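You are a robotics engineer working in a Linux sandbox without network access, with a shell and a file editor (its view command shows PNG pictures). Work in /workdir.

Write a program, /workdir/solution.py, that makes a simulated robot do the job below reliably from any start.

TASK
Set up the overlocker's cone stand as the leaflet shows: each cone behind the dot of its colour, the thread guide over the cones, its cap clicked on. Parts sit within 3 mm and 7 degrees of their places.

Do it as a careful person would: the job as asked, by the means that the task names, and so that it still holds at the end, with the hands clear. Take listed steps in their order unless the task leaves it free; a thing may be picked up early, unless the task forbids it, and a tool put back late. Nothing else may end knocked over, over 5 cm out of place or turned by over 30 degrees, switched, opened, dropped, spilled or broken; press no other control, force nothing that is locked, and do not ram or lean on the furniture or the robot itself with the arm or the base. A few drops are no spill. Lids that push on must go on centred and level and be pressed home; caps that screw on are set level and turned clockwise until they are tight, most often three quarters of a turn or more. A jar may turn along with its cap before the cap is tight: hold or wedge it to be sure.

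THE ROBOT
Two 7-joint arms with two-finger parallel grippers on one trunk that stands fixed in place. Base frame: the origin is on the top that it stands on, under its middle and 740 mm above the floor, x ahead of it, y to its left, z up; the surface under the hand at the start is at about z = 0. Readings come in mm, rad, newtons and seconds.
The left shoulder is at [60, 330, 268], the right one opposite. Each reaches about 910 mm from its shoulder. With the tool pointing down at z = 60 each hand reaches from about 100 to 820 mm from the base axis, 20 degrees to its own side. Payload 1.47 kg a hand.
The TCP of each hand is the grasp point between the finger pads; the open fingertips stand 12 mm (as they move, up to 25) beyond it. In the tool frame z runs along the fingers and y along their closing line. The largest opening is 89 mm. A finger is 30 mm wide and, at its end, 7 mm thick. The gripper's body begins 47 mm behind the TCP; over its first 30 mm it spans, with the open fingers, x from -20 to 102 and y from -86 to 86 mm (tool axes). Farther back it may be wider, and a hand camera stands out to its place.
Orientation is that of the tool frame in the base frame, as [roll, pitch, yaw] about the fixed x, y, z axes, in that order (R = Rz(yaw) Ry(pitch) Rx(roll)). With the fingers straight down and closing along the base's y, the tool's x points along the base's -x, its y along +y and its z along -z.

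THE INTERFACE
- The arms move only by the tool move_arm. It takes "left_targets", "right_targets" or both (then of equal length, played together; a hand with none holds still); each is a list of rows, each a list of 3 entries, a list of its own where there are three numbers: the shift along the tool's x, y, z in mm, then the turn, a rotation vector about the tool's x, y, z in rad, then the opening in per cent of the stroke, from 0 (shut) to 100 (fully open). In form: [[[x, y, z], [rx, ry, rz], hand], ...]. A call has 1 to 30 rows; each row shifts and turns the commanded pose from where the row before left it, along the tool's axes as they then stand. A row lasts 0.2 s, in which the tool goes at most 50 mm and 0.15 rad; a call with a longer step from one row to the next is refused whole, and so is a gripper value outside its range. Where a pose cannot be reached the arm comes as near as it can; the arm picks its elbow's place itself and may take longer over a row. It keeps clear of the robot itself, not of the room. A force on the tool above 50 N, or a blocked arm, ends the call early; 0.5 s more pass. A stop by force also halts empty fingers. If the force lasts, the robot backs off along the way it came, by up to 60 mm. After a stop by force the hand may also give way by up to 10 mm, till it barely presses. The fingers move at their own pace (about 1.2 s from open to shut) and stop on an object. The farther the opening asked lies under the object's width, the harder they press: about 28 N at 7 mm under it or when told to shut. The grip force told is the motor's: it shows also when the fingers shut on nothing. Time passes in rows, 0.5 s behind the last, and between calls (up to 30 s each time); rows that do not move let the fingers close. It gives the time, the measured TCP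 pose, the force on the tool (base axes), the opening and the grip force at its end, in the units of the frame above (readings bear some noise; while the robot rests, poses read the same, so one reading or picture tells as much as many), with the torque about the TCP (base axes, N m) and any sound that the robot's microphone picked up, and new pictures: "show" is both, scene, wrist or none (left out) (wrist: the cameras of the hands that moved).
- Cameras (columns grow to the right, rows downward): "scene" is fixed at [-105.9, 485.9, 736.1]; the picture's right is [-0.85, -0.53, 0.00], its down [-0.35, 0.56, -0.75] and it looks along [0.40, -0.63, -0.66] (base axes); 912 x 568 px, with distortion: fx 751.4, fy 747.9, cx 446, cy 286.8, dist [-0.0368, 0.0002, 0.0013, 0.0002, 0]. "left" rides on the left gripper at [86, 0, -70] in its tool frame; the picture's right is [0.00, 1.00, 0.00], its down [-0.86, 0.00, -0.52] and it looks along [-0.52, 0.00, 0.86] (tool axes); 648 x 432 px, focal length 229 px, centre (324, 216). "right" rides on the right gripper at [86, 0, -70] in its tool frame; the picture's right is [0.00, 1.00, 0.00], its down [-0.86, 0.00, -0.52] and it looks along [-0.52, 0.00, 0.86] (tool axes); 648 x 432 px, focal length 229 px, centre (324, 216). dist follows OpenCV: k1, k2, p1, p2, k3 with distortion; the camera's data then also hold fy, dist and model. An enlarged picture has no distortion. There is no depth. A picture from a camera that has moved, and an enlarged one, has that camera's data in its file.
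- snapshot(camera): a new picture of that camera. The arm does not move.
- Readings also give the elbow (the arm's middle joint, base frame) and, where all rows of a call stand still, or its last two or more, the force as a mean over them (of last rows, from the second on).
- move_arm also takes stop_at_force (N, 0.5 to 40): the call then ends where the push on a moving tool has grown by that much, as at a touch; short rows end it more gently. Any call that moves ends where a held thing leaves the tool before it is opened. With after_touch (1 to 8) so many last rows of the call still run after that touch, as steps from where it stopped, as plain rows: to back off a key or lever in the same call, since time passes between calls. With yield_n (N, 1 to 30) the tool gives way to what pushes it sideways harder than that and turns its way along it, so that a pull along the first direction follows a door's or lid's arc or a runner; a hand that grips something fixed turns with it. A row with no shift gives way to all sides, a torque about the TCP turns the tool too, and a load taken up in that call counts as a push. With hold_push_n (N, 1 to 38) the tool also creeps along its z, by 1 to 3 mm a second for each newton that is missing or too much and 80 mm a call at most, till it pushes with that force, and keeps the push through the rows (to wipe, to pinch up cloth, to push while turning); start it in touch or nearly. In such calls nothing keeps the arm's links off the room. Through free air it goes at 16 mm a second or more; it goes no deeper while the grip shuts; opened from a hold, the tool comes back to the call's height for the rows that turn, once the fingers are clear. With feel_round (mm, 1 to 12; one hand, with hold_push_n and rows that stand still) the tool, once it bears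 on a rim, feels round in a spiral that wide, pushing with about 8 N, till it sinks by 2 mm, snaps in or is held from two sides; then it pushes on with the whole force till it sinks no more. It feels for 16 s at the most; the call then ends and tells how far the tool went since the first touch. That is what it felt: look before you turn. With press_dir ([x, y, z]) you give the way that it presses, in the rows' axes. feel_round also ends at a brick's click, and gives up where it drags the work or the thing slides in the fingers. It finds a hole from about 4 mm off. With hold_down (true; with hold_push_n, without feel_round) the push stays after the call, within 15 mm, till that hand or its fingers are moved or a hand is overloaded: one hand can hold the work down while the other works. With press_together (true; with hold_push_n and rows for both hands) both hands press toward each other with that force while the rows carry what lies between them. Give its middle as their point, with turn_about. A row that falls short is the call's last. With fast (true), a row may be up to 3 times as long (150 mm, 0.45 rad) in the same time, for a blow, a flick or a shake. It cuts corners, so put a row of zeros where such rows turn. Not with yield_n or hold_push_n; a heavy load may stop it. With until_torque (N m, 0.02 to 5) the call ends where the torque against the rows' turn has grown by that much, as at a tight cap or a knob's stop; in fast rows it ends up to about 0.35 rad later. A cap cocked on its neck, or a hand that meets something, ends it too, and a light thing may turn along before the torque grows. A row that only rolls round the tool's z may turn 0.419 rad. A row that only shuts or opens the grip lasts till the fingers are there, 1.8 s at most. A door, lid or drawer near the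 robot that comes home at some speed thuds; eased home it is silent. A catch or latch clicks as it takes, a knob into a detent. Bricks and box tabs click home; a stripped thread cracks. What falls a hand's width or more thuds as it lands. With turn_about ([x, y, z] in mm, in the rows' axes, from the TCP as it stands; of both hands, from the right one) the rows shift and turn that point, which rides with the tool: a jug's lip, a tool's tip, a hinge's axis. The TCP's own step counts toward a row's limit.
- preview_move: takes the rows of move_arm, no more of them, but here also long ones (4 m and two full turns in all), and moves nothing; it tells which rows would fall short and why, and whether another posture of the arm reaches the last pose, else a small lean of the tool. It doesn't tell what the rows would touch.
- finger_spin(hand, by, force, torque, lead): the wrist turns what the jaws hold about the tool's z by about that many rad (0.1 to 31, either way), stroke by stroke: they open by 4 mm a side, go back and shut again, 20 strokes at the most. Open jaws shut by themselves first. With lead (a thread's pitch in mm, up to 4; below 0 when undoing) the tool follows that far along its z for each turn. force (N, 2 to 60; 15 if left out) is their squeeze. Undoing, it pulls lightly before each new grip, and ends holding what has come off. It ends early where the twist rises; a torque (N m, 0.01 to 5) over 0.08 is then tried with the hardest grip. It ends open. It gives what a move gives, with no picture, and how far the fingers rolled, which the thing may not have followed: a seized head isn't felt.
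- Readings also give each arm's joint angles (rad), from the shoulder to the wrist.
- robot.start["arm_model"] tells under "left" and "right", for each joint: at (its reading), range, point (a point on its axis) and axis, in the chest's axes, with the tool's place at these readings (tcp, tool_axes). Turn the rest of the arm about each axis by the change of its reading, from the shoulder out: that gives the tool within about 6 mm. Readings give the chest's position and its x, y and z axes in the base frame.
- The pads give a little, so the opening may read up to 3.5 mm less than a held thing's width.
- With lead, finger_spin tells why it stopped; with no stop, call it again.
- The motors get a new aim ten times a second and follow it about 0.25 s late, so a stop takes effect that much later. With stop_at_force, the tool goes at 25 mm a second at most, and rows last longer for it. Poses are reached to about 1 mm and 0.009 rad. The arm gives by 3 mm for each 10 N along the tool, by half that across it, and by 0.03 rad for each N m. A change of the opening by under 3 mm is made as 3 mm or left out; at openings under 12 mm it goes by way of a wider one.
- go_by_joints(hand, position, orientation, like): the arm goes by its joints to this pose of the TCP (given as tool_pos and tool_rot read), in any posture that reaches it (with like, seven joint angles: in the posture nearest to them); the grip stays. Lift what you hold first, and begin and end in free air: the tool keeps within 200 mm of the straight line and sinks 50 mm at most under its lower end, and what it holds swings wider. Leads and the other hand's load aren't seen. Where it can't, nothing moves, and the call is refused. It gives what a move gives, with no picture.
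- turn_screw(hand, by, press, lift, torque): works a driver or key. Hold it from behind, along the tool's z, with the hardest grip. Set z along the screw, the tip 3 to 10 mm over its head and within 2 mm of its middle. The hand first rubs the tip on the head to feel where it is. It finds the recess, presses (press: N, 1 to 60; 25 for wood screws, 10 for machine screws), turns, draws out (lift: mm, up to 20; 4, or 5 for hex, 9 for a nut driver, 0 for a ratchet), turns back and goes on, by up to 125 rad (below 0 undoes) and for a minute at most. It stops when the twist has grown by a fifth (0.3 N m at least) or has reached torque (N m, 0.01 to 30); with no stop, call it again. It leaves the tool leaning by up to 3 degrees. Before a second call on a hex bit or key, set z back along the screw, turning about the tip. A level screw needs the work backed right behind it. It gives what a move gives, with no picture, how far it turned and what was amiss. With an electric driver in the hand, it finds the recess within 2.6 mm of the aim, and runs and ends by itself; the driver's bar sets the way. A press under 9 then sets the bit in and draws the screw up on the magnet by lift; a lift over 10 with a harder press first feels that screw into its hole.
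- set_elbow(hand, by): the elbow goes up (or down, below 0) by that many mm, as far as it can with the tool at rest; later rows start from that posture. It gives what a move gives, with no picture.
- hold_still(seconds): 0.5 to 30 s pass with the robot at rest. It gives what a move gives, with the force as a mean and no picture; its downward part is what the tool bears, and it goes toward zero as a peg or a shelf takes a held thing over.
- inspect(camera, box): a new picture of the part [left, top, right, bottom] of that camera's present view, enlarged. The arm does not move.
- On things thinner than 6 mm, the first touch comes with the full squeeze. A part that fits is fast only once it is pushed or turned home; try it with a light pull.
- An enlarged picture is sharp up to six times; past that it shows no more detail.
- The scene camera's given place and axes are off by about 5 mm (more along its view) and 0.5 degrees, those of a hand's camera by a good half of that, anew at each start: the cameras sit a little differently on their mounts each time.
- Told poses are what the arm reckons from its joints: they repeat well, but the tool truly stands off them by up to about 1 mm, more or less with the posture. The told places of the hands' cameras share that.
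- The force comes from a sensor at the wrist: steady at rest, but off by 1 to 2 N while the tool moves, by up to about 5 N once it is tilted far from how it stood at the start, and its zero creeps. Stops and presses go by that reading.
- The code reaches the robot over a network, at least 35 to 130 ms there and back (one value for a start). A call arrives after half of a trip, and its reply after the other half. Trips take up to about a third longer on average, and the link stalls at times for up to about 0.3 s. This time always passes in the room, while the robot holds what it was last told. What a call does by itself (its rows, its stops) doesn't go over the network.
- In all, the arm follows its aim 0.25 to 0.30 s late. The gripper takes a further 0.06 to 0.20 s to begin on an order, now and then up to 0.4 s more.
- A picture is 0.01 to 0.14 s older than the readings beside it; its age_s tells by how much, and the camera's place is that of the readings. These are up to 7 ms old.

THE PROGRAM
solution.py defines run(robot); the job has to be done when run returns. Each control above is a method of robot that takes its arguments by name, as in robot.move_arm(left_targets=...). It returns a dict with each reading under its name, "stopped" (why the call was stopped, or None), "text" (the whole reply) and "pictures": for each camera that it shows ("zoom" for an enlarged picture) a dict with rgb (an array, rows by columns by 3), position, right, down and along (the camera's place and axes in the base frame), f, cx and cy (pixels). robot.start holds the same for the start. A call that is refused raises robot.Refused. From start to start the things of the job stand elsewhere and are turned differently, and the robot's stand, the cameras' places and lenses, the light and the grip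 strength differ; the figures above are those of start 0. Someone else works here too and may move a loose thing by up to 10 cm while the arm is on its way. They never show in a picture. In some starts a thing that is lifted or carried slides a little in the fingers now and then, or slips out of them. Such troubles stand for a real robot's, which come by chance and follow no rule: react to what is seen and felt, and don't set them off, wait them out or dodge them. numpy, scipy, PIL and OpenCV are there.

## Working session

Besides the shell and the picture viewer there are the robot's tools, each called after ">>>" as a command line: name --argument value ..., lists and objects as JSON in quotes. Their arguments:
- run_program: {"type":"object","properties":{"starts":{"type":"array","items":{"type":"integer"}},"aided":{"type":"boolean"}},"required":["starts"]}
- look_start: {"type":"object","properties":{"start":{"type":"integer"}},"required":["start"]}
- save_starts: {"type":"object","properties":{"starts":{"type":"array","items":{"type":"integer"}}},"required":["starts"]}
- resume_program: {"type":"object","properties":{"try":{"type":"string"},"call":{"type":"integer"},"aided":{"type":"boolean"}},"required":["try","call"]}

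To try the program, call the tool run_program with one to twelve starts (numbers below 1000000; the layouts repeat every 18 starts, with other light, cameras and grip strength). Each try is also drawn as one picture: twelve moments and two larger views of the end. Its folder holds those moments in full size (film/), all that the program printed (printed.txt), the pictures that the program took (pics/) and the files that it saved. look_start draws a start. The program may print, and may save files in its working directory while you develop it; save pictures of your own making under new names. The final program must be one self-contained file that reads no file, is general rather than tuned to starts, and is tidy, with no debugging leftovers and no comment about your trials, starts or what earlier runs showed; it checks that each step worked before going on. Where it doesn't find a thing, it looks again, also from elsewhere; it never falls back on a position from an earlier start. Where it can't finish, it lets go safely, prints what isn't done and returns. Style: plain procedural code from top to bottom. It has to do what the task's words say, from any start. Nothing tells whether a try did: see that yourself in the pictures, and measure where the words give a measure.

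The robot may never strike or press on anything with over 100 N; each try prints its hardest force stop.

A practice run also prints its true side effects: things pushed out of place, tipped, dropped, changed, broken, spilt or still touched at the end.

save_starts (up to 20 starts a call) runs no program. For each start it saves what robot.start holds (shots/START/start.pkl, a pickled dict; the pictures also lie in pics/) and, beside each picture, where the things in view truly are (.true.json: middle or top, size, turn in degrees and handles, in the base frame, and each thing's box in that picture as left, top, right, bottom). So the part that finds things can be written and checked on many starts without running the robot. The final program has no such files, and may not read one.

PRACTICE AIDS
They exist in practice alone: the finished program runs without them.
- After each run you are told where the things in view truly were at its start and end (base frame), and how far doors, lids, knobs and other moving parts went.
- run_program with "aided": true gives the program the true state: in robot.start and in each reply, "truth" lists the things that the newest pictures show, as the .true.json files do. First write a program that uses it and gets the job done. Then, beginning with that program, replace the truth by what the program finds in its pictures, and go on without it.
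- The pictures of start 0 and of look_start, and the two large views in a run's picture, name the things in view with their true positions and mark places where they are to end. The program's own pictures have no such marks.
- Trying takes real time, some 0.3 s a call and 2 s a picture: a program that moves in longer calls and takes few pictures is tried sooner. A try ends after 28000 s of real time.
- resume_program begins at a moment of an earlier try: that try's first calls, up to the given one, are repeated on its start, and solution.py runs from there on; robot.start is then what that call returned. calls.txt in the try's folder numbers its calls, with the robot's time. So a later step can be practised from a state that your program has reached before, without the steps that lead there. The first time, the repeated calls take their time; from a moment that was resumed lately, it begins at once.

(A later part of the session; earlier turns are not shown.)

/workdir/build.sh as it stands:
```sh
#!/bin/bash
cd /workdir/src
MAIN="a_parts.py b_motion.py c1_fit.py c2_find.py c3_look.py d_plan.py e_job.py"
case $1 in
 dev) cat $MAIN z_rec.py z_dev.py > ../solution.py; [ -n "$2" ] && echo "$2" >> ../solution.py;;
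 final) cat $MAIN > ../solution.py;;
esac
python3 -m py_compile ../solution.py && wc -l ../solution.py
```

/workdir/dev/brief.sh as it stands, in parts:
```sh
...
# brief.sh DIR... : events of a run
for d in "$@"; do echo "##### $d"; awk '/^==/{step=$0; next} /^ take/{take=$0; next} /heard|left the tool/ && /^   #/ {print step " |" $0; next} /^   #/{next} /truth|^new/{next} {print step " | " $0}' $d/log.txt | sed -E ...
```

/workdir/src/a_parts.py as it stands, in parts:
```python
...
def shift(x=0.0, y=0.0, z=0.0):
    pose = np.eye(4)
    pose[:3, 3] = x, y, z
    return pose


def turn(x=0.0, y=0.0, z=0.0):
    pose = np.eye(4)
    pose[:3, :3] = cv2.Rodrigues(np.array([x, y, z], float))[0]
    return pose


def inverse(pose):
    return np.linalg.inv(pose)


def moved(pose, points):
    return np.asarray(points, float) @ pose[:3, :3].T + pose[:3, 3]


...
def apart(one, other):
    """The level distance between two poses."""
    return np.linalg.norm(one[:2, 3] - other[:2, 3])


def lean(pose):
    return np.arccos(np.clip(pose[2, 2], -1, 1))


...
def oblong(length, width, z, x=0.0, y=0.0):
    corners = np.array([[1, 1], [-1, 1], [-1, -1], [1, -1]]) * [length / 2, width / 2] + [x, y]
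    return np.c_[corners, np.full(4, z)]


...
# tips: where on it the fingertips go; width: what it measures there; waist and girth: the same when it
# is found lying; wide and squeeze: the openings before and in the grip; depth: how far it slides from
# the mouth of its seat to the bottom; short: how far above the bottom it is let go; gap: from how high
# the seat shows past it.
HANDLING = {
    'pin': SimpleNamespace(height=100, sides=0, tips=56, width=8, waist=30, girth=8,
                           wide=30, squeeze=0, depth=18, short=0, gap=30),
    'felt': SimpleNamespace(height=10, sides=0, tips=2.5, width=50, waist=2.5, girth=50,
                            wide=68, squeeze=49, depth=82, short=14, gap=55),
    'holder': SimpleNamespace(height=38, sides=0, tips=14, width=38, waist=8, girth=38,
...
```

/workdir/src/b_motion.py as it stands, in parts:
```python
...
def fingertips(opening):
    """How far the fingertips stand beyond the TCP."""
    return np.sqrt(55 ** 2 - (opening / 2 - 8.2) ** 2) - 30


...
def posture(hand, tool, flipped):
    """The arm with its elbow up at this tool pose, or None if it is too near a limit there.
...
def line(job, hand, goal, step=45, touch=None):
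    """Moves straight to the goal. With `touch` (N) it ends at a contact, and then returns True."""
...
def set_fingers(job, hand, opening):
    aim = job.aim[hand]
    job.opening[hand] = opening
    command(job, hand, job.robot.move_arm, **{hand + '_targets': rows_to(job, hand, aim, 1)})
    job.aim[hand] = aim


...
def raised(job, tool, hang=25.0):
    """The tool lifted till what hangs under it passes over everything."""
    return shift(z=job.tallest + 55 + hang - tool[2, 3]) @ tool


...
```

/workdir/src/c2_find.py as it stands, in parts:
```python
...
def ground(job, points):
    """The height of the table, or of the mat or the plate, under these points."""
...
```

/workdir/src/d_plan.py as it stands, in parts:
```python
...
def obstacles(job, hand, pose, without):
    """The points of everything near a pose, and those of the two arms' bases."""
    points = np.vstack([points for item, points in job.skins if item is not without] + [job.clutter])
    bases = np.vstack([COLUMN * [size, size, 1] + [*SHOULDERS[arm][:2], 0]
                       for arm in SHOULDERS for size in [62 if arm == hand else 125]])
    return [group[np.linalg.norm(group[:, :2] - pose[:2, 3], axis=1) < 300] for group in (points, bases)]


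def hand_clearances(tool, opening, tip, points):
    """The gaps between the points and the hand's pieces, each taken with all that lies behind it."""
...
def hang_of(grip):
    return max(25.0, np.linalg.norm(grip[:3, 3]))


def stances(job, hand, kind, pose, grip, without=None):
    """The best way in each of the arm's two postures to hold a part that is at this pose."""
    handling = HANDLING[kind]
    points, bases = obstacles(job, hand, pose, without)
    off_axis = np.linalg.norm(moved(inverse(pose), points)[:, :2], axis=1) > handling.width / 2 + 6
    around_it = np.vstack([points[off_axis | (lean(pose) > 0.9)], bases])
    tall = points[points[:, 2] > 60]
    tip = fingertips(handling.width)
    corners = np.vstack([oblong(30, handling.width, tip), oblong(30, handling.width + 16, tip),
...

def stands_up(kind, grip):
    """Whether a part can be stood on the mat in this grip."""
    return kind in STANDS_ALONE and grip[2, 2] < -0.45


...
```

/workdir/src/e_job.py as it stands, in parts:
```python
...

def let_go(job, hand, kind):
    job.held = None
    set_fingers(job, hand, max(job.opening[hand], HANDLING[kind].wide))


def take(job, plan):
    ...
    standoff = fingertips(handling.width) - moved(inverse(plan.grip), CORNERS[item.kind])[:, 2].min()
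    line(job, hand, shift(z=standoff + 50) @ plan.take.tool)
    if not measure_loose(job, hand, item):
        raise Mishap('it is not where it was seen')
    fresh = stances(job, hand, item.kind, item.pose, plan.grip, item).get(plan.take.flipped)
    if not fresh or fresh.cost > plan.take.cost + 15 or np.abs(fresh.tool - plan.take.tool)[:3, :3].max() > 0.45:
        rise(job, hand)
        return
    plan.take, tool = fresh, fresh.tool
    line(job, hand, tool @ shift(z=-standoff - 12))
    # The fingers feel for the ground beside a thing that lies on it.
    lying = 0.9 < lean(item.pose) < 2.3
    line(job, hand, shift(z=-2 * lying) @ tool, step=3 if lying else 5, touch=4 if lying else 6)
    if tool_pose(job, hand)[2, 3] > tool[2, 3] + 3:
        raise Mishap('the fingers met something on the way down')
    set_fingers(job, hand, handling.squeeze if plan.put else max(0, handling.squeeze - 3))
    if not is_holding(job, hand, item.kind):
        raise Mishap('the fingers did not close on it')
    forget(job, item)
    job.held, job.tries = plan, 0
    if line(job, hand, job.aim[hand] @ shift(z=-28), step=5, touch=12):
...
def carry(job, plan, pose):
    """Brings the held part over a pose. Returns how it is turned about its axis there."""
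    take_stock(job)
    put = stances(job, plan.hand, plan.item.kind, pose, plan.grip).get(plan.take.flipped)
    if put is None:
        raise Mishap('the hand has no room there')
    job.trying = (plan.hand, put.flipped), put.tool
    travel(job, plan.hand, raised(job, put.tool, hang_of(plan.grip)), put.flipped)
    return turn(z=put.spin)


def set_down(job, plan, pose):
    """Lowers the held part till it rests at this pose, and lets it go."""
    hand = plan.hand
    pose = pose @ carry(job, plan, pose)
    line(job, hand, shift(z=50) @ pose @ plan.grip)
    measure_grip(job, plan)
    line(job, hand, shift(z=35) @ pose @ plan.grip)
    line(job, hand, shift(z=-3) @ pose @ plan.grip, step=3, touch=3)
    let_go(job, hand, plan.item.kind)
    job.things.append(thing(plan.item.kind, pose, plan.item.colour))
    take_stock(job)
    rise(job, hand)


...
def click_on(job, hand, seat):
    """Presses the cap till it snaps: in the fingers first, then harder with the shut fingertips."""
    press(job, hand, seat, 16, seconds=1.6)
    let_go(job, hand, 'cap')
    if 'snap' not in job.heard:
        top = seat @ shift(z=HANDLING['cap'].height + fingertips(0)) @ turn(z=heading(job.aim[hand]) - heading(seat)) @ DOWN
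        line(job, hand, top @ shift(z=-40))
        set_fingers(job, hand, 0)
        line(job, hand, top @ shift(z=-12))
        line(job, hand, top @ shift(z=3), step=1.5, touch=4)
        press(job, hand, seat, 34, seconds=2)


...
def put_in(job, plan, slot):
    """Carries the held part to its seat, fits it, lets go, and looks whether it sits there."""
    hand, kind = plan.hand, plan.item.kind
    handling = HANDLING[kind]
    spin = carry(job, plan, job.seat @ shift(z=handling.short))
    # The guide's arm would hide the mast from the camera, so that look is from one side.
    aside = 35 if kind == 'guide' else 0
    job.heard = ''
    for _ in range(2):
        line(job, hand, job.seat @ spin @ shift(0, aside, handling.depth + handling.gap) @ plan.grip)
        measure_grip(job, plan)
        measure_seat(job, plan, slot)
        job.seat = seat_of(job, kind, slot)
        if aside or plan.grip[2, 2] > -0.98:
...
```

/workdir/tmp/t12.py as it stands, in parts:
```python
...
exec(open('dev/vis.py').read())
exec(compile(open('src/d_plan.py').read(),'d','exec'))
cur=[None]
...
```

```bash
cd /workdir && python3 - <<'E'
def sub(path, old, new, count=1):
    s=open(path).read(); assert old in s,(path,old); open(path,'w').write(s.replace(old,new,count))
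for w,n in ((30,15),(68,60),(56,48),(66,57),(40,24),(32,18),(44,28),(42,30)):
    sub('src/a_parts.py','wide=%d,'%w,'wide=%d, narrow=%d,'%(w,n))
sub('src/a_parts.py','''# is found lying; wide and squeeze: the openings before and in the grip; depth: how far it slides from
# the mouth of its seat to the bottom; short: how far above the bottom it is let go; gap: from how high
# the seat shows past it.''','''# is found lying; wide or narrow, and squeeze: the openings before and in the grip; depth: how far it
# slides from the mouth of its seat to the bottom; short: how far above the bottom it is let go;
# gap: from how high the seat shows past it.''')
s=open('src/d_plan.py').read()
a=s.index('def stances('); b=s.index('def stands_up')
s=s[:a]+'''def is_off_the_ground(job, tool, opening, tip):
    corners = moved(tool, np.vstack([oblong(30, 14, tip), oblong(30, opening + 15, tip - 0.5),
                                     oblong(143, 100, -45, 32.5), oblong(162, 110, -80, 23)]))
    return (corners[:, 2] > ground(job, corners) - 0.5).all()


def stances(job, hand, kind, pose, grip, without=None):
    """The best way in each of the arm's two postures to hold a part that is at this pose."""
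    handling = HANDLING[kind]
    points, bases = obstacles(job, hand, pose, without)
    off_axis = np.linalg.norm(moved(inverse(pose), points)[:, :2], axis=1) > handling.width / 2 + 6
    around_it = np.vstack([points[off_axis | (lean(pose) > 0.9)], bases])
    tall = points[points[:, 2] > 60]
    tip = fingertips(handling.width)
    # A round part that lies is taken with the closing line about level.
    first = np.arctan2(pose[2, 1], pose[2, 0]) if not handling.sides and abs(pose[2, 2]) < 0.8 else 0
    best = {}
    for spin in first + np.linspace(0, 2 * np.pi, handling.sides or 36, endpoint=False):
        tool = pose @ turn(z=spin) @ grip
        if tool[2, 2] > -0.4 or abs(tool[2, 1]) > 0.55:
            continue
        arms = [(flipped, arm, high) for flipped in (False, True) if (arm := posture(hand, tool, flipped))
                and (high := posture(hand, raised(job, tool, hang_of(grip)), flipped))]
        for opening in (handling.wide, handling.narrow) if arms else ():
            gaps = hand_clearances(tool, opening, tip, around_it)
            if gaps.min() > (4 if opening == handling.wide else 1) and is_off_the_ground(job, tool, opening, tip):
                break
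        else:
            continue
        for flipped, arm, high in arms:
            joints = arm.wrist - np.outer([0, 70, 140], arm.forearm)
            room = np.r_[gaps, np.linalg.norm(tall[:, None] - joints, axis=2).min(initial=arm.wrist[2]) - 55]
            roll = arm.angles[6]
            cost = (np.sum(12 / room) + 6 * (opening == handling.narrow) + flipped
                    + (max(0, high.span - 560) / 20) ** 2 + (max(0, 200 - arm.span) / 12) ** 2
                    + (3 * max(0, abs(roll) - 2.2)) ** 2 + 0.2 * abs(roll - job.now[hand + '_joint angles'][6])
                    + 20 * (np.pi - lean(tool)) ** 2 + 40 * abs(tool[2, 1]) * (lean(pose) > 0.9))
            cost += 50 * sum((hand, flipped) == arm_barred and apart(tool, barred) < 25
                             and np.abs(tool - barred)[:3, :3].max() < 0.4 for arm_barred, barred in job.barred)
            if room.min() > 1 and (flipped not in best or cost < best[flipped].cost):
                best[flipped] = SimpleNamespace(cost=cost, tool=tool, spin=spin, flipped=flipped, opening=opening)
    return best


'''+s[b:]
open('src/d_plan.py','w').write(s)
sub('src/e_job.py','''def let_go(job, hand, kind):
    job.held = None
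    set_fingers(job, hand, max(job.opening[hand], HANDLING[kind].wide))
''','''def let_go(job, hand, opening):
    job.held = None
    set_fingers(job, hand, opening)
''')
sub('src/e_job.py','''    plan.take, tool = fresh, fresh.tool
    line(job, hand, tool @ shift(z=-standoff - 12))
''','''    plan.take, tool = fresh, fresh.tool
    line(job, hand, tool @ shift(z=-standoff - 12))
    if fresh.opening != handling.wide:
        set_fingers(job, hand, fresh.opening)
''')
sub('src/e_job.py','''    """Brings the held part over a pose. Returns how it is turned about its axis there."""''','''    """Brings the held part over a pose. Returns the stance there."""''')
sub('src/e_job.py','''    return turn(z=put.spin)
''','''    return put
''')
sub('src/e_job.py','''    pose = pose @ carry(job, plan, pose)
''','''    put = carry(job, plan, pose)
    pose = pose @ turn(z=put.spin)
''')
sub('src/e_job.py','''    let_go(job, hand, plan.item.kind)
    job.things''','''    let_go(job, hand, put.opening)
    job.things''')
sub('src/e_job.py',"let_go(job, hand, 'cap')","let_go(job, hand, HANDLING['cap'].wide)")
sub('src/e_job.py','''    spin = carry(job, plan, job.seat @ shift(z=handling.short))
''','''    put = carry(job, plan, job.seat @ shift(z=handling.short))
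    spin = turn(z=put.spin)
''')
sub('src/e_job.py','''        let_go(job, hand, kind)
    placed''','''        let_go(job, hand, put.opening)
    placed''')
sub('src/e_job.py','''        let_go(job, hand, kind)
        rise''','''        let_go(job, hand, max(job.opening[hand], HANDLING[kind].narrow))
        rise''')
E
export OMP_NUM_THREADS=1 OPENBLAS_NUM_THREADS=1; (timeout 550 python3 dev/mock.py 0 "pin" 30) > tmp/o1.txt 2>&1 & (timeout 550 python3 dev/mock.py 9 ) > tmp/o2.txt 2>&1; wait; cat tmp/o1.txt tmp/o2.txt | sed -E "s/array//; s/ +/ /g" | cut -c1-120; ./build.sh dev
```

```text
 0.1s ('NONE', 'pin', ([ 126.3, -413.9, 4. ]), 'L1.6 h-1.6', 'gap 10')
 0.2s ('NONE', 'pin', ([349.9, -98.3, 13. ]), 'L1.6 h-0.5', 'gap 6')
 0.2s ('NONE', 'pin', ([329.9, -61.5, 13. ]), 'L1.6 h2.7', 'gap 9')
 0.1s ('NONE', 'pin', ([ 435.5, -431.1, 4. ]), 'L1.6 h1.6', 'gap 57')
 0.1s ('NONE', 'pin', ([ 319.2, -534.2, 13. ]), 'L1.6 h2.4', 'gap 4')
 0.1s ('NONE', 'pin', ([125.5, 239.4, 4. ]), 'L1.6 h-1.5', 'gap 10')
 0.1s ('NONE', 'pin', ([ 76.3, 216.6, 4. ]), 'L1.6 h-2.9', 'gap 48')
 0.1s ('NONE', 'pin', ([ 91.1, -230.7, 4. ]), 'L1.6 h0.6', 'gap 8')
 0.2s ('NONE', 'pin', ([308.4, -26.4, 13. ]), 'L1.6 h1.0', 'gap 18')
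 0.1s ('NONE', 'pin', ([100.8, 235.4, 4. ]), 'L1.6 h0.0', 'gap 30')
 0.1s ('NONE', 'pin', ([404.8, 120.3, 13. ]), 'L1.6 h1.4', 'gap 5')
 0.7s ('NONE', 'pin', ([112., 174., 4.]), 'L1.6 h1.0', 'gap 31')
 0.1s ('NONE', 'pin', ([263. , 183.4, 13. ]), 'L1.6 h0.0', 'gap 7')
pin {0: 9, 1: 8, 'none': 13} tmax 2
The cap is on, but no click was heard.
23s
 take pin [232. 17. 59.] L0.0 h-0.0 right cost 18 flip True put toollean 0.00 pitch -0.00
 take pin [232. 69. 59.] L0.0 h-0.0 right cost 8 flip True put toollean 0.00 pitch -0.00
 take pin [232. 121. 59.] L0.0 h-0.0 right cost 10 flip False put toollean 0.00 pitch -0.00
 take pin [232. 173. 59.] L0.0 h-0.0 right cost 4 flip False put toollean 0.00 pitch -0.00
 take felt [ 319. -634. 13.] L0.0 h-0.0 right cost 11 flip True put toollean 0.00 pitch -0.00
 take felt [ 86. -599. 5.] L0.0 h-0.0 right cost 8 flip True put toollean 0.00 pitch -0.00
 take felt [ 196. -405. 14.] L0.0 h-0.0 right cost 10 flip True put toollean 0.00 pitch -0.00
 take felt [ 124. -505. 5.] L0.0 h-0.0 right cost 74 flip True stop [ 231.8 -493.2 9. ] L0.0 toollean 0.30 pitch 0.30
 take felt [ 231.8 -493.2 14. ] L0.0 h0.9 right cost 6 flip True put toollean 0.00 pitch -0.00
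 take holder [ 406. -510. 32.9] L0.0 h-0.0 right cost 8 flip True put toollean 0.00 pitch -0.00
 take holder [ 332. -415. 32.9] L0.0 h-0.0 right cost 9 flip True put toollean 0.00 pitch -0.00
 take holder [ 467. -592. 32.9] L0.0 h-0.0 right cost 11 flip False put toollean 0.00 pitch -0.00
 take holder [ 403. -375. 32.9] L0.0 h-0.0 right cost 22 flip False put toollean 0.00 pitch -0.00
 take cone [322. 45. 62.7] L0.0 h-0.0 right cost 18 flip True put toollean 0.00 pitch -0.00
 take cone [422. 145. 62.7] L0.0 h-0.0 right cost 15 flip False put toollean 0.00 pitch -0.00
 take cone [322. 145. 62.7] L0.0 h-0.0 right cost 3 flip False put toollean 0.00 pitch -0.00
 take cone [422. 45. 62.7] L0.0 h-0.0 right cost 4 flip False put toollean 0.00 pitch -0.00
 take thick mast [407. -35. 76.5] L0.0 h-0.0 right cost 3 flip False put toollean 0.00 pitch -0.00
 take thin mast [ 357. -355. 51.5] L0.0 h-0.0 right cost 2 flip False put toollean 0.00 pitch -0.00
 take guide [ 387. -200. 27.] L0.0 h-0.0 right cost 4 flip False put toollean 0.00 pitch 0.00
 take cap [ 422. -560. 21.5] L0.0 h-0.0 right cost 3 flip False put toollean 0.00 pitch -0.00
The cap is on, but no click was heard.
6s
1563 ../solution.py
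```

>>> run_program --starts '[48,49,51,52,53,43]'

```text
start 48: the program ran to its end; ended at 723 s after 532 calls; force stops 0; side effects: none; picture: runs/021_start48/film.png
truly, at the start (base frame, mm): spool pin middle [232.0, 173.0, 59.0], turned -90.0 degrees; felt cushion middle [36.0, -429.0, 5.0], turned 136.0 degrees; cone holder middle [319.0, -410.0, 28.0], turned -180.0 degrees; yellow overlock cone middle [439.0, 58.0, 65.0], turned 164.0 degrees; spool pin middle [232.0, 121.0, 59.0], turned -90.0 degrees; felt cushion middle [266.0, -497.0, 14.0], turned 109.0 degrees; cone holder middle [330.0, -629.0, 28.0], turned 42.0 degrees; green overlock cone middle [322.0, 145.0, 65.0], turned -90.0 degrees; spool pin middle [232.0, 69.0, 59.0], turned -90.0 degrees; cone holder middle [441.0, -426.0, 28.0], turned 39.0 degrees; blue overlock cone middle [422.0, 145.0, 65.0], turned -90.0 degrees; spool pin middle [232.0, 17.0, 59.0], turned -90.0 degrees; felt cushion middle [350.0, -544.0, 14.0], turned 103.0 degrees; cone holder middle [424.0, -503.0, 28.0], turned -90.0 degrees; red overlock cone middle [341.0, 41.0, 65.0], turned 164.0 degrees; thick mast middle [407.0, -35.0, 92.0], turned -90.0 degrees
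truly, at the end (base frame, mm): spool pin middle [257.0, -86.0, 63.0], turned 170.0 degrees; felt cushion middle [249.0, -159.0, 58.0], turned 60.0 degrees; cone holder middle [319.0, -410.0, 28.0], turned -180.0 degrees; yellow overlock cone middle [439.0, 58.0, 65.0], turned 164.0 degrees; spool pin middle [259.0, -164.0, 63.0], turned -112.0 degrees; felt cushion middle [222.0, -268.0, 36.0], turned 123.0 degrees; cone holder middle [330.0, -629.0, 28.0], turned 42.0 degrees; green overlock cone middle [322.0, 145.0, 65.0], turned -90.0 degrees; spool pin middle [259.0, -236.0, 63.0], turned -112.0 degrees; felt cushion middle [258.0, -314.0, 36.0], turned -91.0 degrees; cone holder middle [441.0, -426.0, 28.0], turned 39.0 degrees; blue overlock cone middle [422.0, 145.0, 65.0], turned -90.0 degrees; spool pin middle [257.0, -314.0, 63.0], turned -112.0 degrees; felt cushion middle [258.0, -237.0, 41.0], turned -61.0 degrees; cone holder middle [424.0, -503.0, 28.0], turned -90.0 degrees; red overlock cone middle [341.0, 41.0, 65.0], turned 164.0 degrees

start 49: the program ran to its end; ended at 850 s after 790 calls; force stops 0; side effects: none; picture: runs/021_start49/film.png
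truly, at the start (base frame, mm): spool pin middle [232.0, 173.0, 59.0], turned -90.0 degrees; cone holder middle [419.0, -374.0, 28.0], turned -5.0 degrees; yellow overlock cone middle [406.0, 39.0, 65.0], turned 3.0 degrees; spool pin middle [232.0, 121.0, 59.0], turned -90.0 degrees; felt cushion middle [275.0, -583.0, 14.0], turned 19.0 degrees; cone holder middle [364.0, -598.0, 28.0], turned -86.0 degrees; green overlock cone middle [322.0, 145.0, 65.0], turned -90.0 degrees; spool pin middle [232.0, 69.0, 59.0], turned -90.0 degrees; cone holder middle [414.0, -433.0, 28.0], turned 90.0 degrees; blue overlock cone middle [422.0, 145.0, 65.0], turned -90.0 degrees; spool pin middle [232.0, 17.0, 59.0], turned -90.0 degrees; felt cushion middle [320.0, -479.0, 14.0], turned -157.0 degrees; cone holder middle [410.0, -532.0, 28.0], turned -162.0 degrees; red overlock cone middle [322.0, 45.0, 65.0], turned -90.0 degrees; thick mast middle [407.0, -35.0, 92.0], turned -90.0 degrees; thin mast middle [357.0, -355.0, 66.0], turned -90.0 degrees
truly, at the end (base frame, mm): spool pin middle [257.0, -162.0, 63.0], turned -90.0 degrees; felt cushion middle [268.0, -166.0, 58.0], turned -130.0 degrees; cone holder middle [419.0, -374.0, 28.0], turned -5.0 degrees; yellow overlock cone middle [406.0, 39.0, 65.0], turned 3.0 degrees; spool pin middle [257.0, -86.0, 63.0], turned -170.0 degrees; felt cushion middle [257.0, -238.0, 36.0], turned 48.0 degrees; cone holder middle [364.0, -598.0, 28.0], turned -86.0 degrees; green overlock cone middle [322.0, 145.0, 65.0], turned -90.0 degrees; spool pin middle [257.0, -238.0, 63.0], turned 119.0 degrees; felt cushion middle [258.0, -314.0, 36.0], turned -173.0 degrees; cone holder middle [414.0, -433.0, 28.0], turned 90.0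 degrees; blue overlock cone middle [422.0, 145.0, 65.0], turned -90.0 degrees; spool pin middle [257.0, -314.0, 63.0], turned -120.0 degrees; felt cushion middle [250.0, -155.0, 58.0], turned -130.0 degrees; cone holder middle [410.0, -532.0, 28.0], turned -162.0 degrees; red overlock cone middle [322.0, 45.0, 65.0], turned -90.0 degrees

start 51: the program ran to its end; ended at 468 s after 332 calls; force stops 0; side effects: none; picture: runs/021_start51/film.png
truly, at the start (base frame, mm): spool pin middle [232.0, 223.0, 59.0], turned -90.0 degrees; felt cushion middle [240.0, -365.0, 14.0], turned -90.0 degrees; cone holder middle [332.0, -365.0, 28.0], turned -90.0 degrees; yellow overlock cone middle [422.0, 95.0, 65.0], turned -90.0 degrees; spool pin middle [232.0, 171.0, 59.0], turned -90.0 degrees; felt cushion middle [272.0, -537.0, 14.0], turned 149.0 degrees; cone holder middle [360.0, -556.0, 28.0], turned 116.0 degrees; green overlock cone middle [322.0, 195.0, 65.0], turned -90.0 degrees; spool pin middle [232.0, 119.0, 59.0], turned -90.0 degrees; cone holder middle [424.0, -365.0, 28.0], turned -90.0 degrees; blue overlock cone middle [402.0, 214.0, 65.0], turned -98.0 degrees; spool pin middle [232.0, 67.0, 59.0], turned -90.0 degrees; felt cushion middle [332.0, -453.0, 14.0], turned -90.0 degrees; cone holder middle [419.0, -472.0, 28.0], turned 53.0 degrees; red overlock cone middle [322.0, 95.0, 65.0], turned -90.0 degrees; thick mast middle [407.0, 15.0, 92.0], turned -90.0 degrees
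truly, at the end (base frame, mm): spool pin middle [259.0, -34.0, 35.0], turned -162.0 degrees; felt cushion middle [240.0, -365.0, 14.0], turned -90.0 degrees; cone holder middle [332.0, -365.0, 28.0], turned -90.0 degrees; yellow overlock cone middle [422.0, 95.0, 65.0], turned -90.0 degrees; spool pin middle [257.0, -112.0, 63.0], turned -110.0 degrees; felt cushion middle [272.0, -537.0, 14.0], turned 149.0 degrees; cone holder middle [360.0, -556.0, 28.0], turned 116.0 degrees; green overlock cone middle [322.0, 195.0, 65.0], turned -90.0 degrees; spool pin middle [257.0, -188.0, 63.0], turned -110.0 degrees; felt cushion middle [38.0, -473.0, 5.0], turned -108.0 degrees; cone holder middle [424.0, -365.0, 28.0], turned -90.0 degrees; blue overlock cone middle [402.0, 214.0, 65.0], turned -98.0 degrees; spool pin middle [257.0, -264.0, 63.0], turned 80.0 degrees; felt cushion middle [332.0, -453.0, 14.0], turned -90.0 degrees; cone holder middle [419.0, -472.0, 28.0], turned 53.0 degrees; red overlock cone middle [322.0, 95.0, 65.0], turned -90.0 degrees

start 52: the program ran to its end; ended at 1057 s after 759 calls; force stops 0; side effects: none; picture: runs/021_start52/film.png
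truly, at the start (base frame, mm): spool pin middle [232.0, 323.0, 59.0], turned -90.0 degrees; felt cushion middle [266.0, -258.0, 14.0], turned -168.0 degrees; cone holder middle [443.0, -216.0, 28.0], turned 165.0 degrees; yellow overlock cone middle [408.0, 208.0, 65.0], turned -176.0 degrees; spool pin middle [232.0, 271.0, 59.0], turned -90.0 degrees; felt cushion middle [210.0, -349.0, 14.0], turned 140.0 degrees; cone holder middle [324.0, -461.0, 28.0], turned -2.0 degrees; green overlock cone middle [308.0, 308.0, 65.0], turned -2.0 degrees; spool pin middle [232.0, 219.0, 59.0], turned -90.0 degrees; felt cushion middle [215.0, -446.0, 14.0], turned 169.0 degrees; cone holder middle [427.0, -283.0, 28.0], turned 96.0 degrees; blue overlock cone middle [402.0, 301.0, 65.0], turned -84.0 degrees; spool pin middle [232.0, 167.0, 59.0], turned -90.0 degrees; felt cushion middle [332.0, -353.0, 14.0], turned -90.0 degrees; cone holder middle [461.0, -380.0, 28.0], turned 44.0 degrees; red overlock cone middle [322.0, 195.0, 65.0], turned -90.0 degrees
truly, at the end (base frame, mm): spool pin middle [257.0, 64.0, 63.0], turned -150.0 degrees; felt cushion middle [266.0, -258.0, 14.0], turned -168.0 degrees; cone holder middle [443.0, -216.0, 28.0], turned 165.0 degrees; yellow overlock cone middle [408.0, 208.0, 65.0], turned -176.0 degrees; spool pin middle [257.0, -12.0, 63.0], turned 150.0 degrees; felt cushion middle [210.0, -349.0, 14.0], turned 140.0 degrees; cone holder middle [324.0, -461.0, 28.0], turned -2.0 degrees; green overlock cone middle [308.0, 308.0, 65.0], turned -2.0 degrees; spool pin middle [259.0, -86.0, 63.0], turned -96.0 degrees; felt cushion middle [247.0, -96.0, 58.0], turned 130.0 degrees; cone holder middle [427.0, -283.0, 28.0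], turned 96.0 degrees; blue overlock cone middle [402.0, 301.0, 65.0], turned -84.0 degrees; spool pin middle [257.0, -164.0, 63.0], turned -99.0 degrees; felt cushion middle [258.0, -164.0, 36.0], turned -71.0 degrees; cone holder middle [461.0, -380.0, 28.0], turned 44.0 degrees; red overlock cone middle [322.0, 195.0, 65.0], turned -90.0 degrees

start 53: the program ran to its end; ended at 726 s after 529 calls; force stops 0; side effects: none; picture: runs/021_start53/film.png
truly, at the start (base frame, mm): spool pin middle [232.0, 173.0, 59.0], turned -90.0 degrees; felt cushion middle [184.0, -417.0, 12.0], turned 154.0 degrees; cone holder middle [332.0, -415.0, 28.0], turned -90.0 degrees; yellow overlock cone middle [422.0, 45.0, 65.0], turned -90.0 degrees; spool pin middle [232.0, 121.0, 59.0], turned -90.0 degrees; cone holder middle [332.0, -591.0, 28.0], turned -90.0 degrees; green overlock cone middle [322.0, 162.0, 65.0], turned 32.0 degrees; spool pin middle [232.0, 69.0, 59.0], turned -90.0 degrees; felt cushion middle [247.0, -549.0, 14.0], turned 142.0 degrees; cone holder middle [395.0, -437.0, 28.0], turned -179.0 degrees; blue overlock cone middle [422.0, 145.0, 65.0], turned -90.0 degrees; spool pin middle [232.0, 17.0, 59.0], turned -90.0 degrees; felt cushion middle [332.0, -503.0, 14.0], turned -90.0 degrees; cone holder middle [482.0, -512.0, 26.0], turned 57.0 degrees; red overlock cone middle [331.0, 64.0, 65.0], turned 25.0 degrees; thick mast middle [407.0, -35.0, 92.0], turned -90.0 degrees
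truly, at the end (base frame, mm): spool pin middle [257.0, -86.0, 63.0], turned 170.0 degrees; felt cushion middle [276.0, -202.0, 47.0], turned 174.0 degrees; cone holder middle [332.0, -415.0, 28.0], turned -90.0 degrees; yellow overlock cone middle [422.0, 45.0, 65.0], turned -90.0 degrees; spool pin middle [257.0, -162.0, 63.0], turned -100.0 degrees; felt cushion middle [257.0, -314.0, 36.0], turned 125.0 degrees; cone holder middle [332.0, -591.0, 28.0], turned -90.0 degrees; green overlock cone middle [322.0, 162.0, 65.0], turned 32.0 degrees; spool pin middle [29.0, -200.0, 4.0], turned -22.0 degrees; felt cushion middle [189.0, -272.0, 21.0], turned 75.0 degrees; cone holder middle [395.0, -437.0, 28.0], turned -179.0 degrees; blue overlock cone middle [422.0, 145.0, 65.0], turned -90.0 degrees; spool pin middle [257.0, -314.0, 63.0], turned -109.0 degrees; felt cushion middle [252.0, -214.0, 47.0], turned -160.0 degrees; cone holder middle [482.0, -512.0, 26.0], turned 57.0 degrees; red overlock cone middle [331.0, 64.0, 65.0], turned 26.0 degrees

start 43: the program ran to its end; ended at 514 s after 367 calls; force stops 0; side effects: none; picture: runs/021_start43/film.png
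truly, at the start (base frame, mm): spool pin middle [232.0, 173.0, 59.0], turned -90.0 degrees; felt cushion middle [178.0, -425.0, 11.0], turned -57.0 degrees; cone holder middle [332.0, -415.0, 28.0], turned -90.0 degrees; yellow overlock cone middle [422.0, 45.0, 65.0], turned -90.0 degrees; spool pin middle [232.0, 121.0, 59.0], turned -90.0 degrees; cone holder middle [321.0, -572.0, 28.0], turned -46.0 degrees; green overlock cone middle [322.0, 145.0, 65.0], turned -90.0 degrees; spool pin middle [232.0, 69.0, 59.0], turned -90.0 degrees; cone holder middle [424.0, -415.0, 28.0], turned -90.0 degrees; blue overlock cone middle [420.0, 125.0, 65.0], turned -94.0 degrees; spool pin middle [232.0, 17.0, 59.0], turned -90.0 degrees; felt cushion middle [325.0, -489.0, 14.0], turned -156.0 degrees; cone holder middle [466.0, -546.0, 28.0], turned 105.0 degrees; red overlock cone middle [322.0, 45.0, 65.0], turned -90.0 degrees; thick mast middle [407.0, -35.0, 92.0], turned -90.0 degrees; thin mast middle [357.0, -355.0, 66.0], turned -90.0 degrees
truly, at the end (base frame, mm): spool pin middle [232.0, 173.0, 59.0], turned -90.0 degrees; felt cushion middle [178.0, -425.0, 11.0], turned -57.0 degrees; cone holder middle [332.0, -415.0, 28.0], turned -90.0 degrees; yellow overlock cone middle [422.0, 45.0, 65.0], turned -90.0 degrees; spool pin middle [232.0, 121.0, 59.0], turned -90.0 degrees; felt cushion middle [146.0, -518.0, 5.0], turned -70.0 degrees; cone holder middle [321.0, -572.0, 28.0], turned -46.0 degrees; green overlock cone middle [322.0, 145.0, 65.0], turned -90.0 degrees; spool pin middle [232.0, 69.0, 59.0], turned -90.0 degrees; felt cushion middle [176.0, -621.0, 11.0], turned 134.0 degrees; cone holder middle [424.0, -415.0, 28.0], turned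 -90.0 degrees; blue overlock cone middle [420.0, 125.0, 65.0], turned -94.0 degrees; spool pin middle [232.0, 17.0, 59.0], turned -90.0 degrees; felt cushion middle [325.0, -489.0, 14.0], turned -156.0 degrees; cone holder middle [466.0, -546.0, 28.0], turned 105.0 degrees; red overlock cone middle [322.0, 45.0, 65.0], turned -90.0 degrees
```

```bash
cd /workdir && for s in 48 43; do echo "#### $s"; grep -v '^   #' runs/021_start$s/log.txt | sed -E 's/ +/ /g' | cut -c1-420 | head -48; done
```

```text
#### 48
 v001 get_bearings [35s] +cone/r(342,40,63) s0.67 +cone/b(423,144,62) s0.60 +cone/g(322,144,62) s0.57 +cone/y(440,56,62) s0.53 +holder(319,-413,33) s0.70 +holder(329,-629,34) s0.60 +holder(423,-505,34) s0.53 +holder(441,-428,33) s0.49 +guide(388,-202,27) s0.54 +felt(265,-499,14) s0.68 +felt(349,-545,14) s0.64 +felt(137,-589,6) s0.63 +thick mast(749,-509,9) L1.60 s0.35 +thin mast(358,-356,52) s0.50 +pin(233,16,59) s0.
== pin 0 real 142 cpu 35
 take pin(233,16,59) s0.58 right cost 11 flip True put toollean 0.00 pitch -0.00
 v002 look_again [0s] 
 v003 measure_loose [0s] pin(233,17,59) s0.71 d [-0.4 -0.9 0. ] r [-0.1 0.1 -0. ] True
#67 REFUSED go_by_joints it found no way there; nothing moved [ 257.8 -314. 285.8]
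 v004 measure_grip [0s] d [-0.1 0. 0.1] r [-0. 0.4 -0. ] s0.70
 v005 measure_seat [0s] d [-0.8 -0.9 -0. ] r [ 0. 0. -0.] s['0.62']
 v006 sits [0s] pin(258,-317,65) s0.67 d [ 0.4 -1. -0. ] r [ 0.6 0.4 -0. ] True
== pin 1 real 196 cpu 36
 take pin(233,68,59) s0.56 right cost 7 flip True put toollean 0.00 pitch -0.00
 v007 look_again [0s] 
 v008 measure_loose [0s] pin(233,69,59) s0.71 d [-0.5 -1.2 0. ] r [-0.1 0.1 0. ] True
#92 REFUSED go_by_joints it found no way there; nothing moved [ 257. -238.9 285.8]
 v009 measure_grip [0s] d [-1.3 0.2 1.3] r [-0.1 1. -0. ] s0.68
 v010 measure_seat [0s] d [ 0.5 0.5 -0.1] r [-0. 0. -0.] s['0.65']
 v011 sits [0s] pin(257,-240,64) s0.69 d [-0.7 -0.9 -0. ] r [0.1 0.6 0. ] True
== pin 2 real 234 cpu 37
 take pin(233,120,59) s0.48 right cost 10 flip False put toollean 0.01 pitch -0.00
 v012 look_again [0s] 
 v013 measure_loose [0s] pin(233,120,59) s0.69 d [ 0.1 -0.2 -0. ] r [-0.1 0.3 0. ] True
 v014 measure_grip [0s] d [ 1.1 -0.1 -0.1] r [-0.1 -0. -0. ] s0.64
 v015 measure_seat [0s] d [-0.7 -0. 0. ] r [-0. 0. 0.1] s['0.63']
 v016 sits [0s] pin(257,-164,63) s0.70 d [-0.5 -1. -0. ] r [ 0.2 0.7 -0. ] True
== pin 3 real 273 cpu 38
 take pin(232,171,59) s0.44 right cost 4 flip False put toollean 0.01 pitch -0.00
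 v017 look_again [0s] 
 v018 measure_loose [0s] pin(233,172,59) s0.69 d [-0.6 -0.4 0.1] r [1. 0.2 0. ] True
 v019 measure_grip [0s] d [ 0.5 -0.4 -0.4] r [0. 0. 0.] s0.62
 v020 measure_seat [0s] d [ 0.5 -0.4 0. ] r [-0. 0. 0.2] s['0.59']
 v021 sits [0s] pin(258,-88,62) s0.70 d [ 0.1 -1. -0. ] r [ 0.1 0.4 -0. ] True
== felt 0 real 310 cpu 39
 take felt(137,-589,6) s0.63 right cost 11 flip True put toollean 0.00 pitch -0.00
#155 REFUSED go_by_joints it found no way there; nothing moved [ 312.4 -542.6 370. ]
 v022 look_again [0s] +felt(36,-431,5) s0.65
 v023 measure_loose [0s] felt(138,-589,6) s0.65 d [0.9 0.7 0. ] r [-0.4 0.1 -0. ] True
 v024 measure_grip [0s] d [ 1.3 -0. -2. ] r [-0. 0.7 0. ] s0.58
 v025 measure_seat [0s] d [-0.4 -0.1 -0. ] r [ 0. -0. -0.1] s['0.66', '0.57']
 v026 sits [0s] felt(258,-316,38) s0.73 d [ 0. 1.1 -0.1] r [ 0.4 -0.4 -0.1] True
== felt 1 real 371 cpu 40
 take felt(265,-499,14) s0.68 right cost 9 flip True put toollean 0.00 pitch -0.00
 v027 look_again [0s] 
 v028 measure_loose [0s] felt(266,-498,14) s0.63 d [0.7 0.7 0.5] r [-0.2 -0.3 0. ] True
 v029 measure_grip [0s] d [ 2.4 -0. -7. ] r [-0.1 11.3 0. ] s0.55
 v030 measure_seat [0s] d [-0.1 0.7 -0. ] r [ 0.1 0.1 -0.3] s['0.65', '0.54']
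 v031 sits [0s] felt(255,-238,37) s0.13 d [-2.4 1.5 0. ] r [-0. 0. 0.] False
felt 2: it does not sit in its place
 v032 look_around [3s] 
#### 43
 v001 get_bearings [42s] +holder(467,-545,32) s0.63 +holder(319,-573,32) s0.54 +holder(333,-415,32) s0.51 +holder(424,-414,33) s0.40 +guide(386,-199,28) s0.52 +felt(325,-489,13) s0.57 +felt(175,-621,8) L0.21 s0.57 +felt(144,-524,-1) s0.55 +felt(177,-423,10) L0.20 s0.54 +thick mast(405,-35,76) s0.45 +thin mast(358,-353,51) s0.42 +pin(388,-124,12) L1.57 s0.53 +cap(430,-644,12) L1.57 s0.46 BUILT mat(332,-200,4) s0.50 pl
== pin 0 real 168 cpu 43
 v002 survey [7s] +pin(17,-41,4) L1.57 s0.32
 take pin(17,-41,4) L1.57 s0.32 left cost 33 flip False put toollean 0.52 pitch 1.05
#85 REFUSED go_by_joints it found no way there; nothing moved [ 12.6 -43.3 253.4]
#89 REFUSED go_by_joints it found no way there; nothing moved [ 12.6 -43.3 253.4]
#90 preview left hand would fall short: row 3, 4 (row 3: the arm would meet the robot's body; short by 14.0 mm and 0.07 rad; no clear posture reaches the last pose from here)
pin 1: the left arm cannot go there
 v003 look_around [4s] +pin(-7,-308,14) L1.59 s0.40
 take pin(17,-41,4) L1.57 s0.32 left cost 35 flip False put toollean 1.02 pitch -0.55
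#105 REFUSED go_by_joints it found no way there; nothing moved [ 9.4 -45.1 253.4]
#107 REFUSED go_by_joints it found no way there; nothing moved [ 59.1 -47.7 256.7]
#110 REFUSED go_by_joints it found no way there; nothing moved [ 34.3 -47.2 255. ]
#111 preview left hand would fall short: row 1, 2 (row 1: the arm would meet the robot's body; short by 12.0 mm and 0.14 rad; no clear posture reaches the last pose from here; it does with the tool turned by [0.349, 0.157, 0.367] rad about the base axes)
pin 1: the left arm cannot go there
 v004 look_around [5s] -felt(144,-524,-1) s0.55 +pin(251,-341,35) L1.57 s0.36
 take pin(17,-41,4) L1.57 s0.32 right cost 41 flip False put toollean 0.77 pitch -0.80
#131 REFUSED go_by_joints it found no way there; nothing moved [ 10.3 -44.6 253.4]
#135 REFUSED go_by_joints it found no way there; nothing moved [ 10.3 -44.6 253.4]
#136 preview right hand would fall short: row 1, 2 (row 1: the arm would meet the robot's body; short by 4.0 mm and 0.0 rad; no clear posture reaches the last pose from here)
pin 1: the right arm cannot go there
 v005 look_around [4s] +felt(316,-209,9) L0.41 s0.53
 take pin(17,-41,4) L1.57 s0.32 right cost 42 flip True put toollean 0.52 pitch 1.05
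#153 REFUSED go_by_joints it found no way there; nothing moved [ 12.6 -43.3 253.4]
#156 REFUSED go_by_joints it found no way there; nothing moved [ 88.4 -30.9 282.5]
#157 preview right hand would fall short: row 3 (row 3: the arm would meet the robot's body; short by 16.0 mm and 0.07 rad; another posture of the arm reaches the last pose)
pin 1: the right arm cannot go there
 v006 look_around [1s] 
 take pin(17,-41,4) L1.57 s0.32 right cost 73 flip False stop [263.6 77.5 12.5] L1.6 toollean 0.28 pitch -1.85
 v007 look_again [0s] 
#176 preview right hand would fall short: row 1, 2, 3, 4, 5 (row 1: the arm would meet the robot's body; short by 24.0 mm and 0.0 rad; no clear posture reaches the last pose from here)
 take pin(17,-41,4) L1.57 s0.32 right cost 74 flip False stop [313.6 27.5 12.5] L1.6 toollean 0.28 pitch 1.85
#177 REFUSED go_by_joints it found no way there; nothing moved [ 27.9 -34.2 253.4]
#178 REFUSED go_by_joints it found no way there; nothing moved [ 27.9 -34.2 253.4]
#179 preview right hand would fall short: row 3, 4, 5, 6 (row 3: the arm would meet the robot's body; short by 0.0 mm and 0.07 rad; no clear posture reaches the last pose from here; it does with the tool turned by [0.07, 0.244, -0.035] rad about the base axes)
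pin 1: the right arm cannot go there
 v008 look_around [4s] -felt(175,-621,8) L0.21 s0.57
 take pin(17,-41,4) L1.57 s0.32 right cost 76 flip False stop [313.6 27.5 12.5] L1.6 toollean 0.52 pitch 1.05
#194 REFUSED go_by_joints it found no way there; nothing moved [ 12.6 -43.3 253.4]
#197 REFUSED go_by_joints it found no way there; nothing moved [ 16.2 -40.3 255. ]
#198 preview right hand would fall short: row 2 (row 2: the arm would meet the robot's body; short by 3.0 mm and 0.087 rad; no clear posture reaches the last pose from here; it does with the tool turned by [-0.105, 0.244, 0.0] rad about the base axes)
pin 1: the right arm cannot go there
 v009 look_around [5s] 
 take pin(17,-41,4) L1.57 s0.32 right cost 77 flip True stop [313.6 27.5 12.5] L1.6 toollean 0.00 pitch 1.57
#215 REFUSED go_by_joints it found no way there; nothing moved [ 21.5 -38. 253.4]
 v010 look_again [1s] +felt(-6,-24,5) L0.45 s0.32
#221 preview right hand would fall short: row 1, 2, 3, 4, 5, 6 (row 1: the arm would meet the robot's body; short by 38.0 mm and 0.0 rad; no clear posture reaches the last pose from here)
 take pin(251,-341,35) L1.57 s0.36 right cost 85 flip True stop [313.6 27.5 12.5] L1.6 toollean 0.27 pitch -1.30
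```

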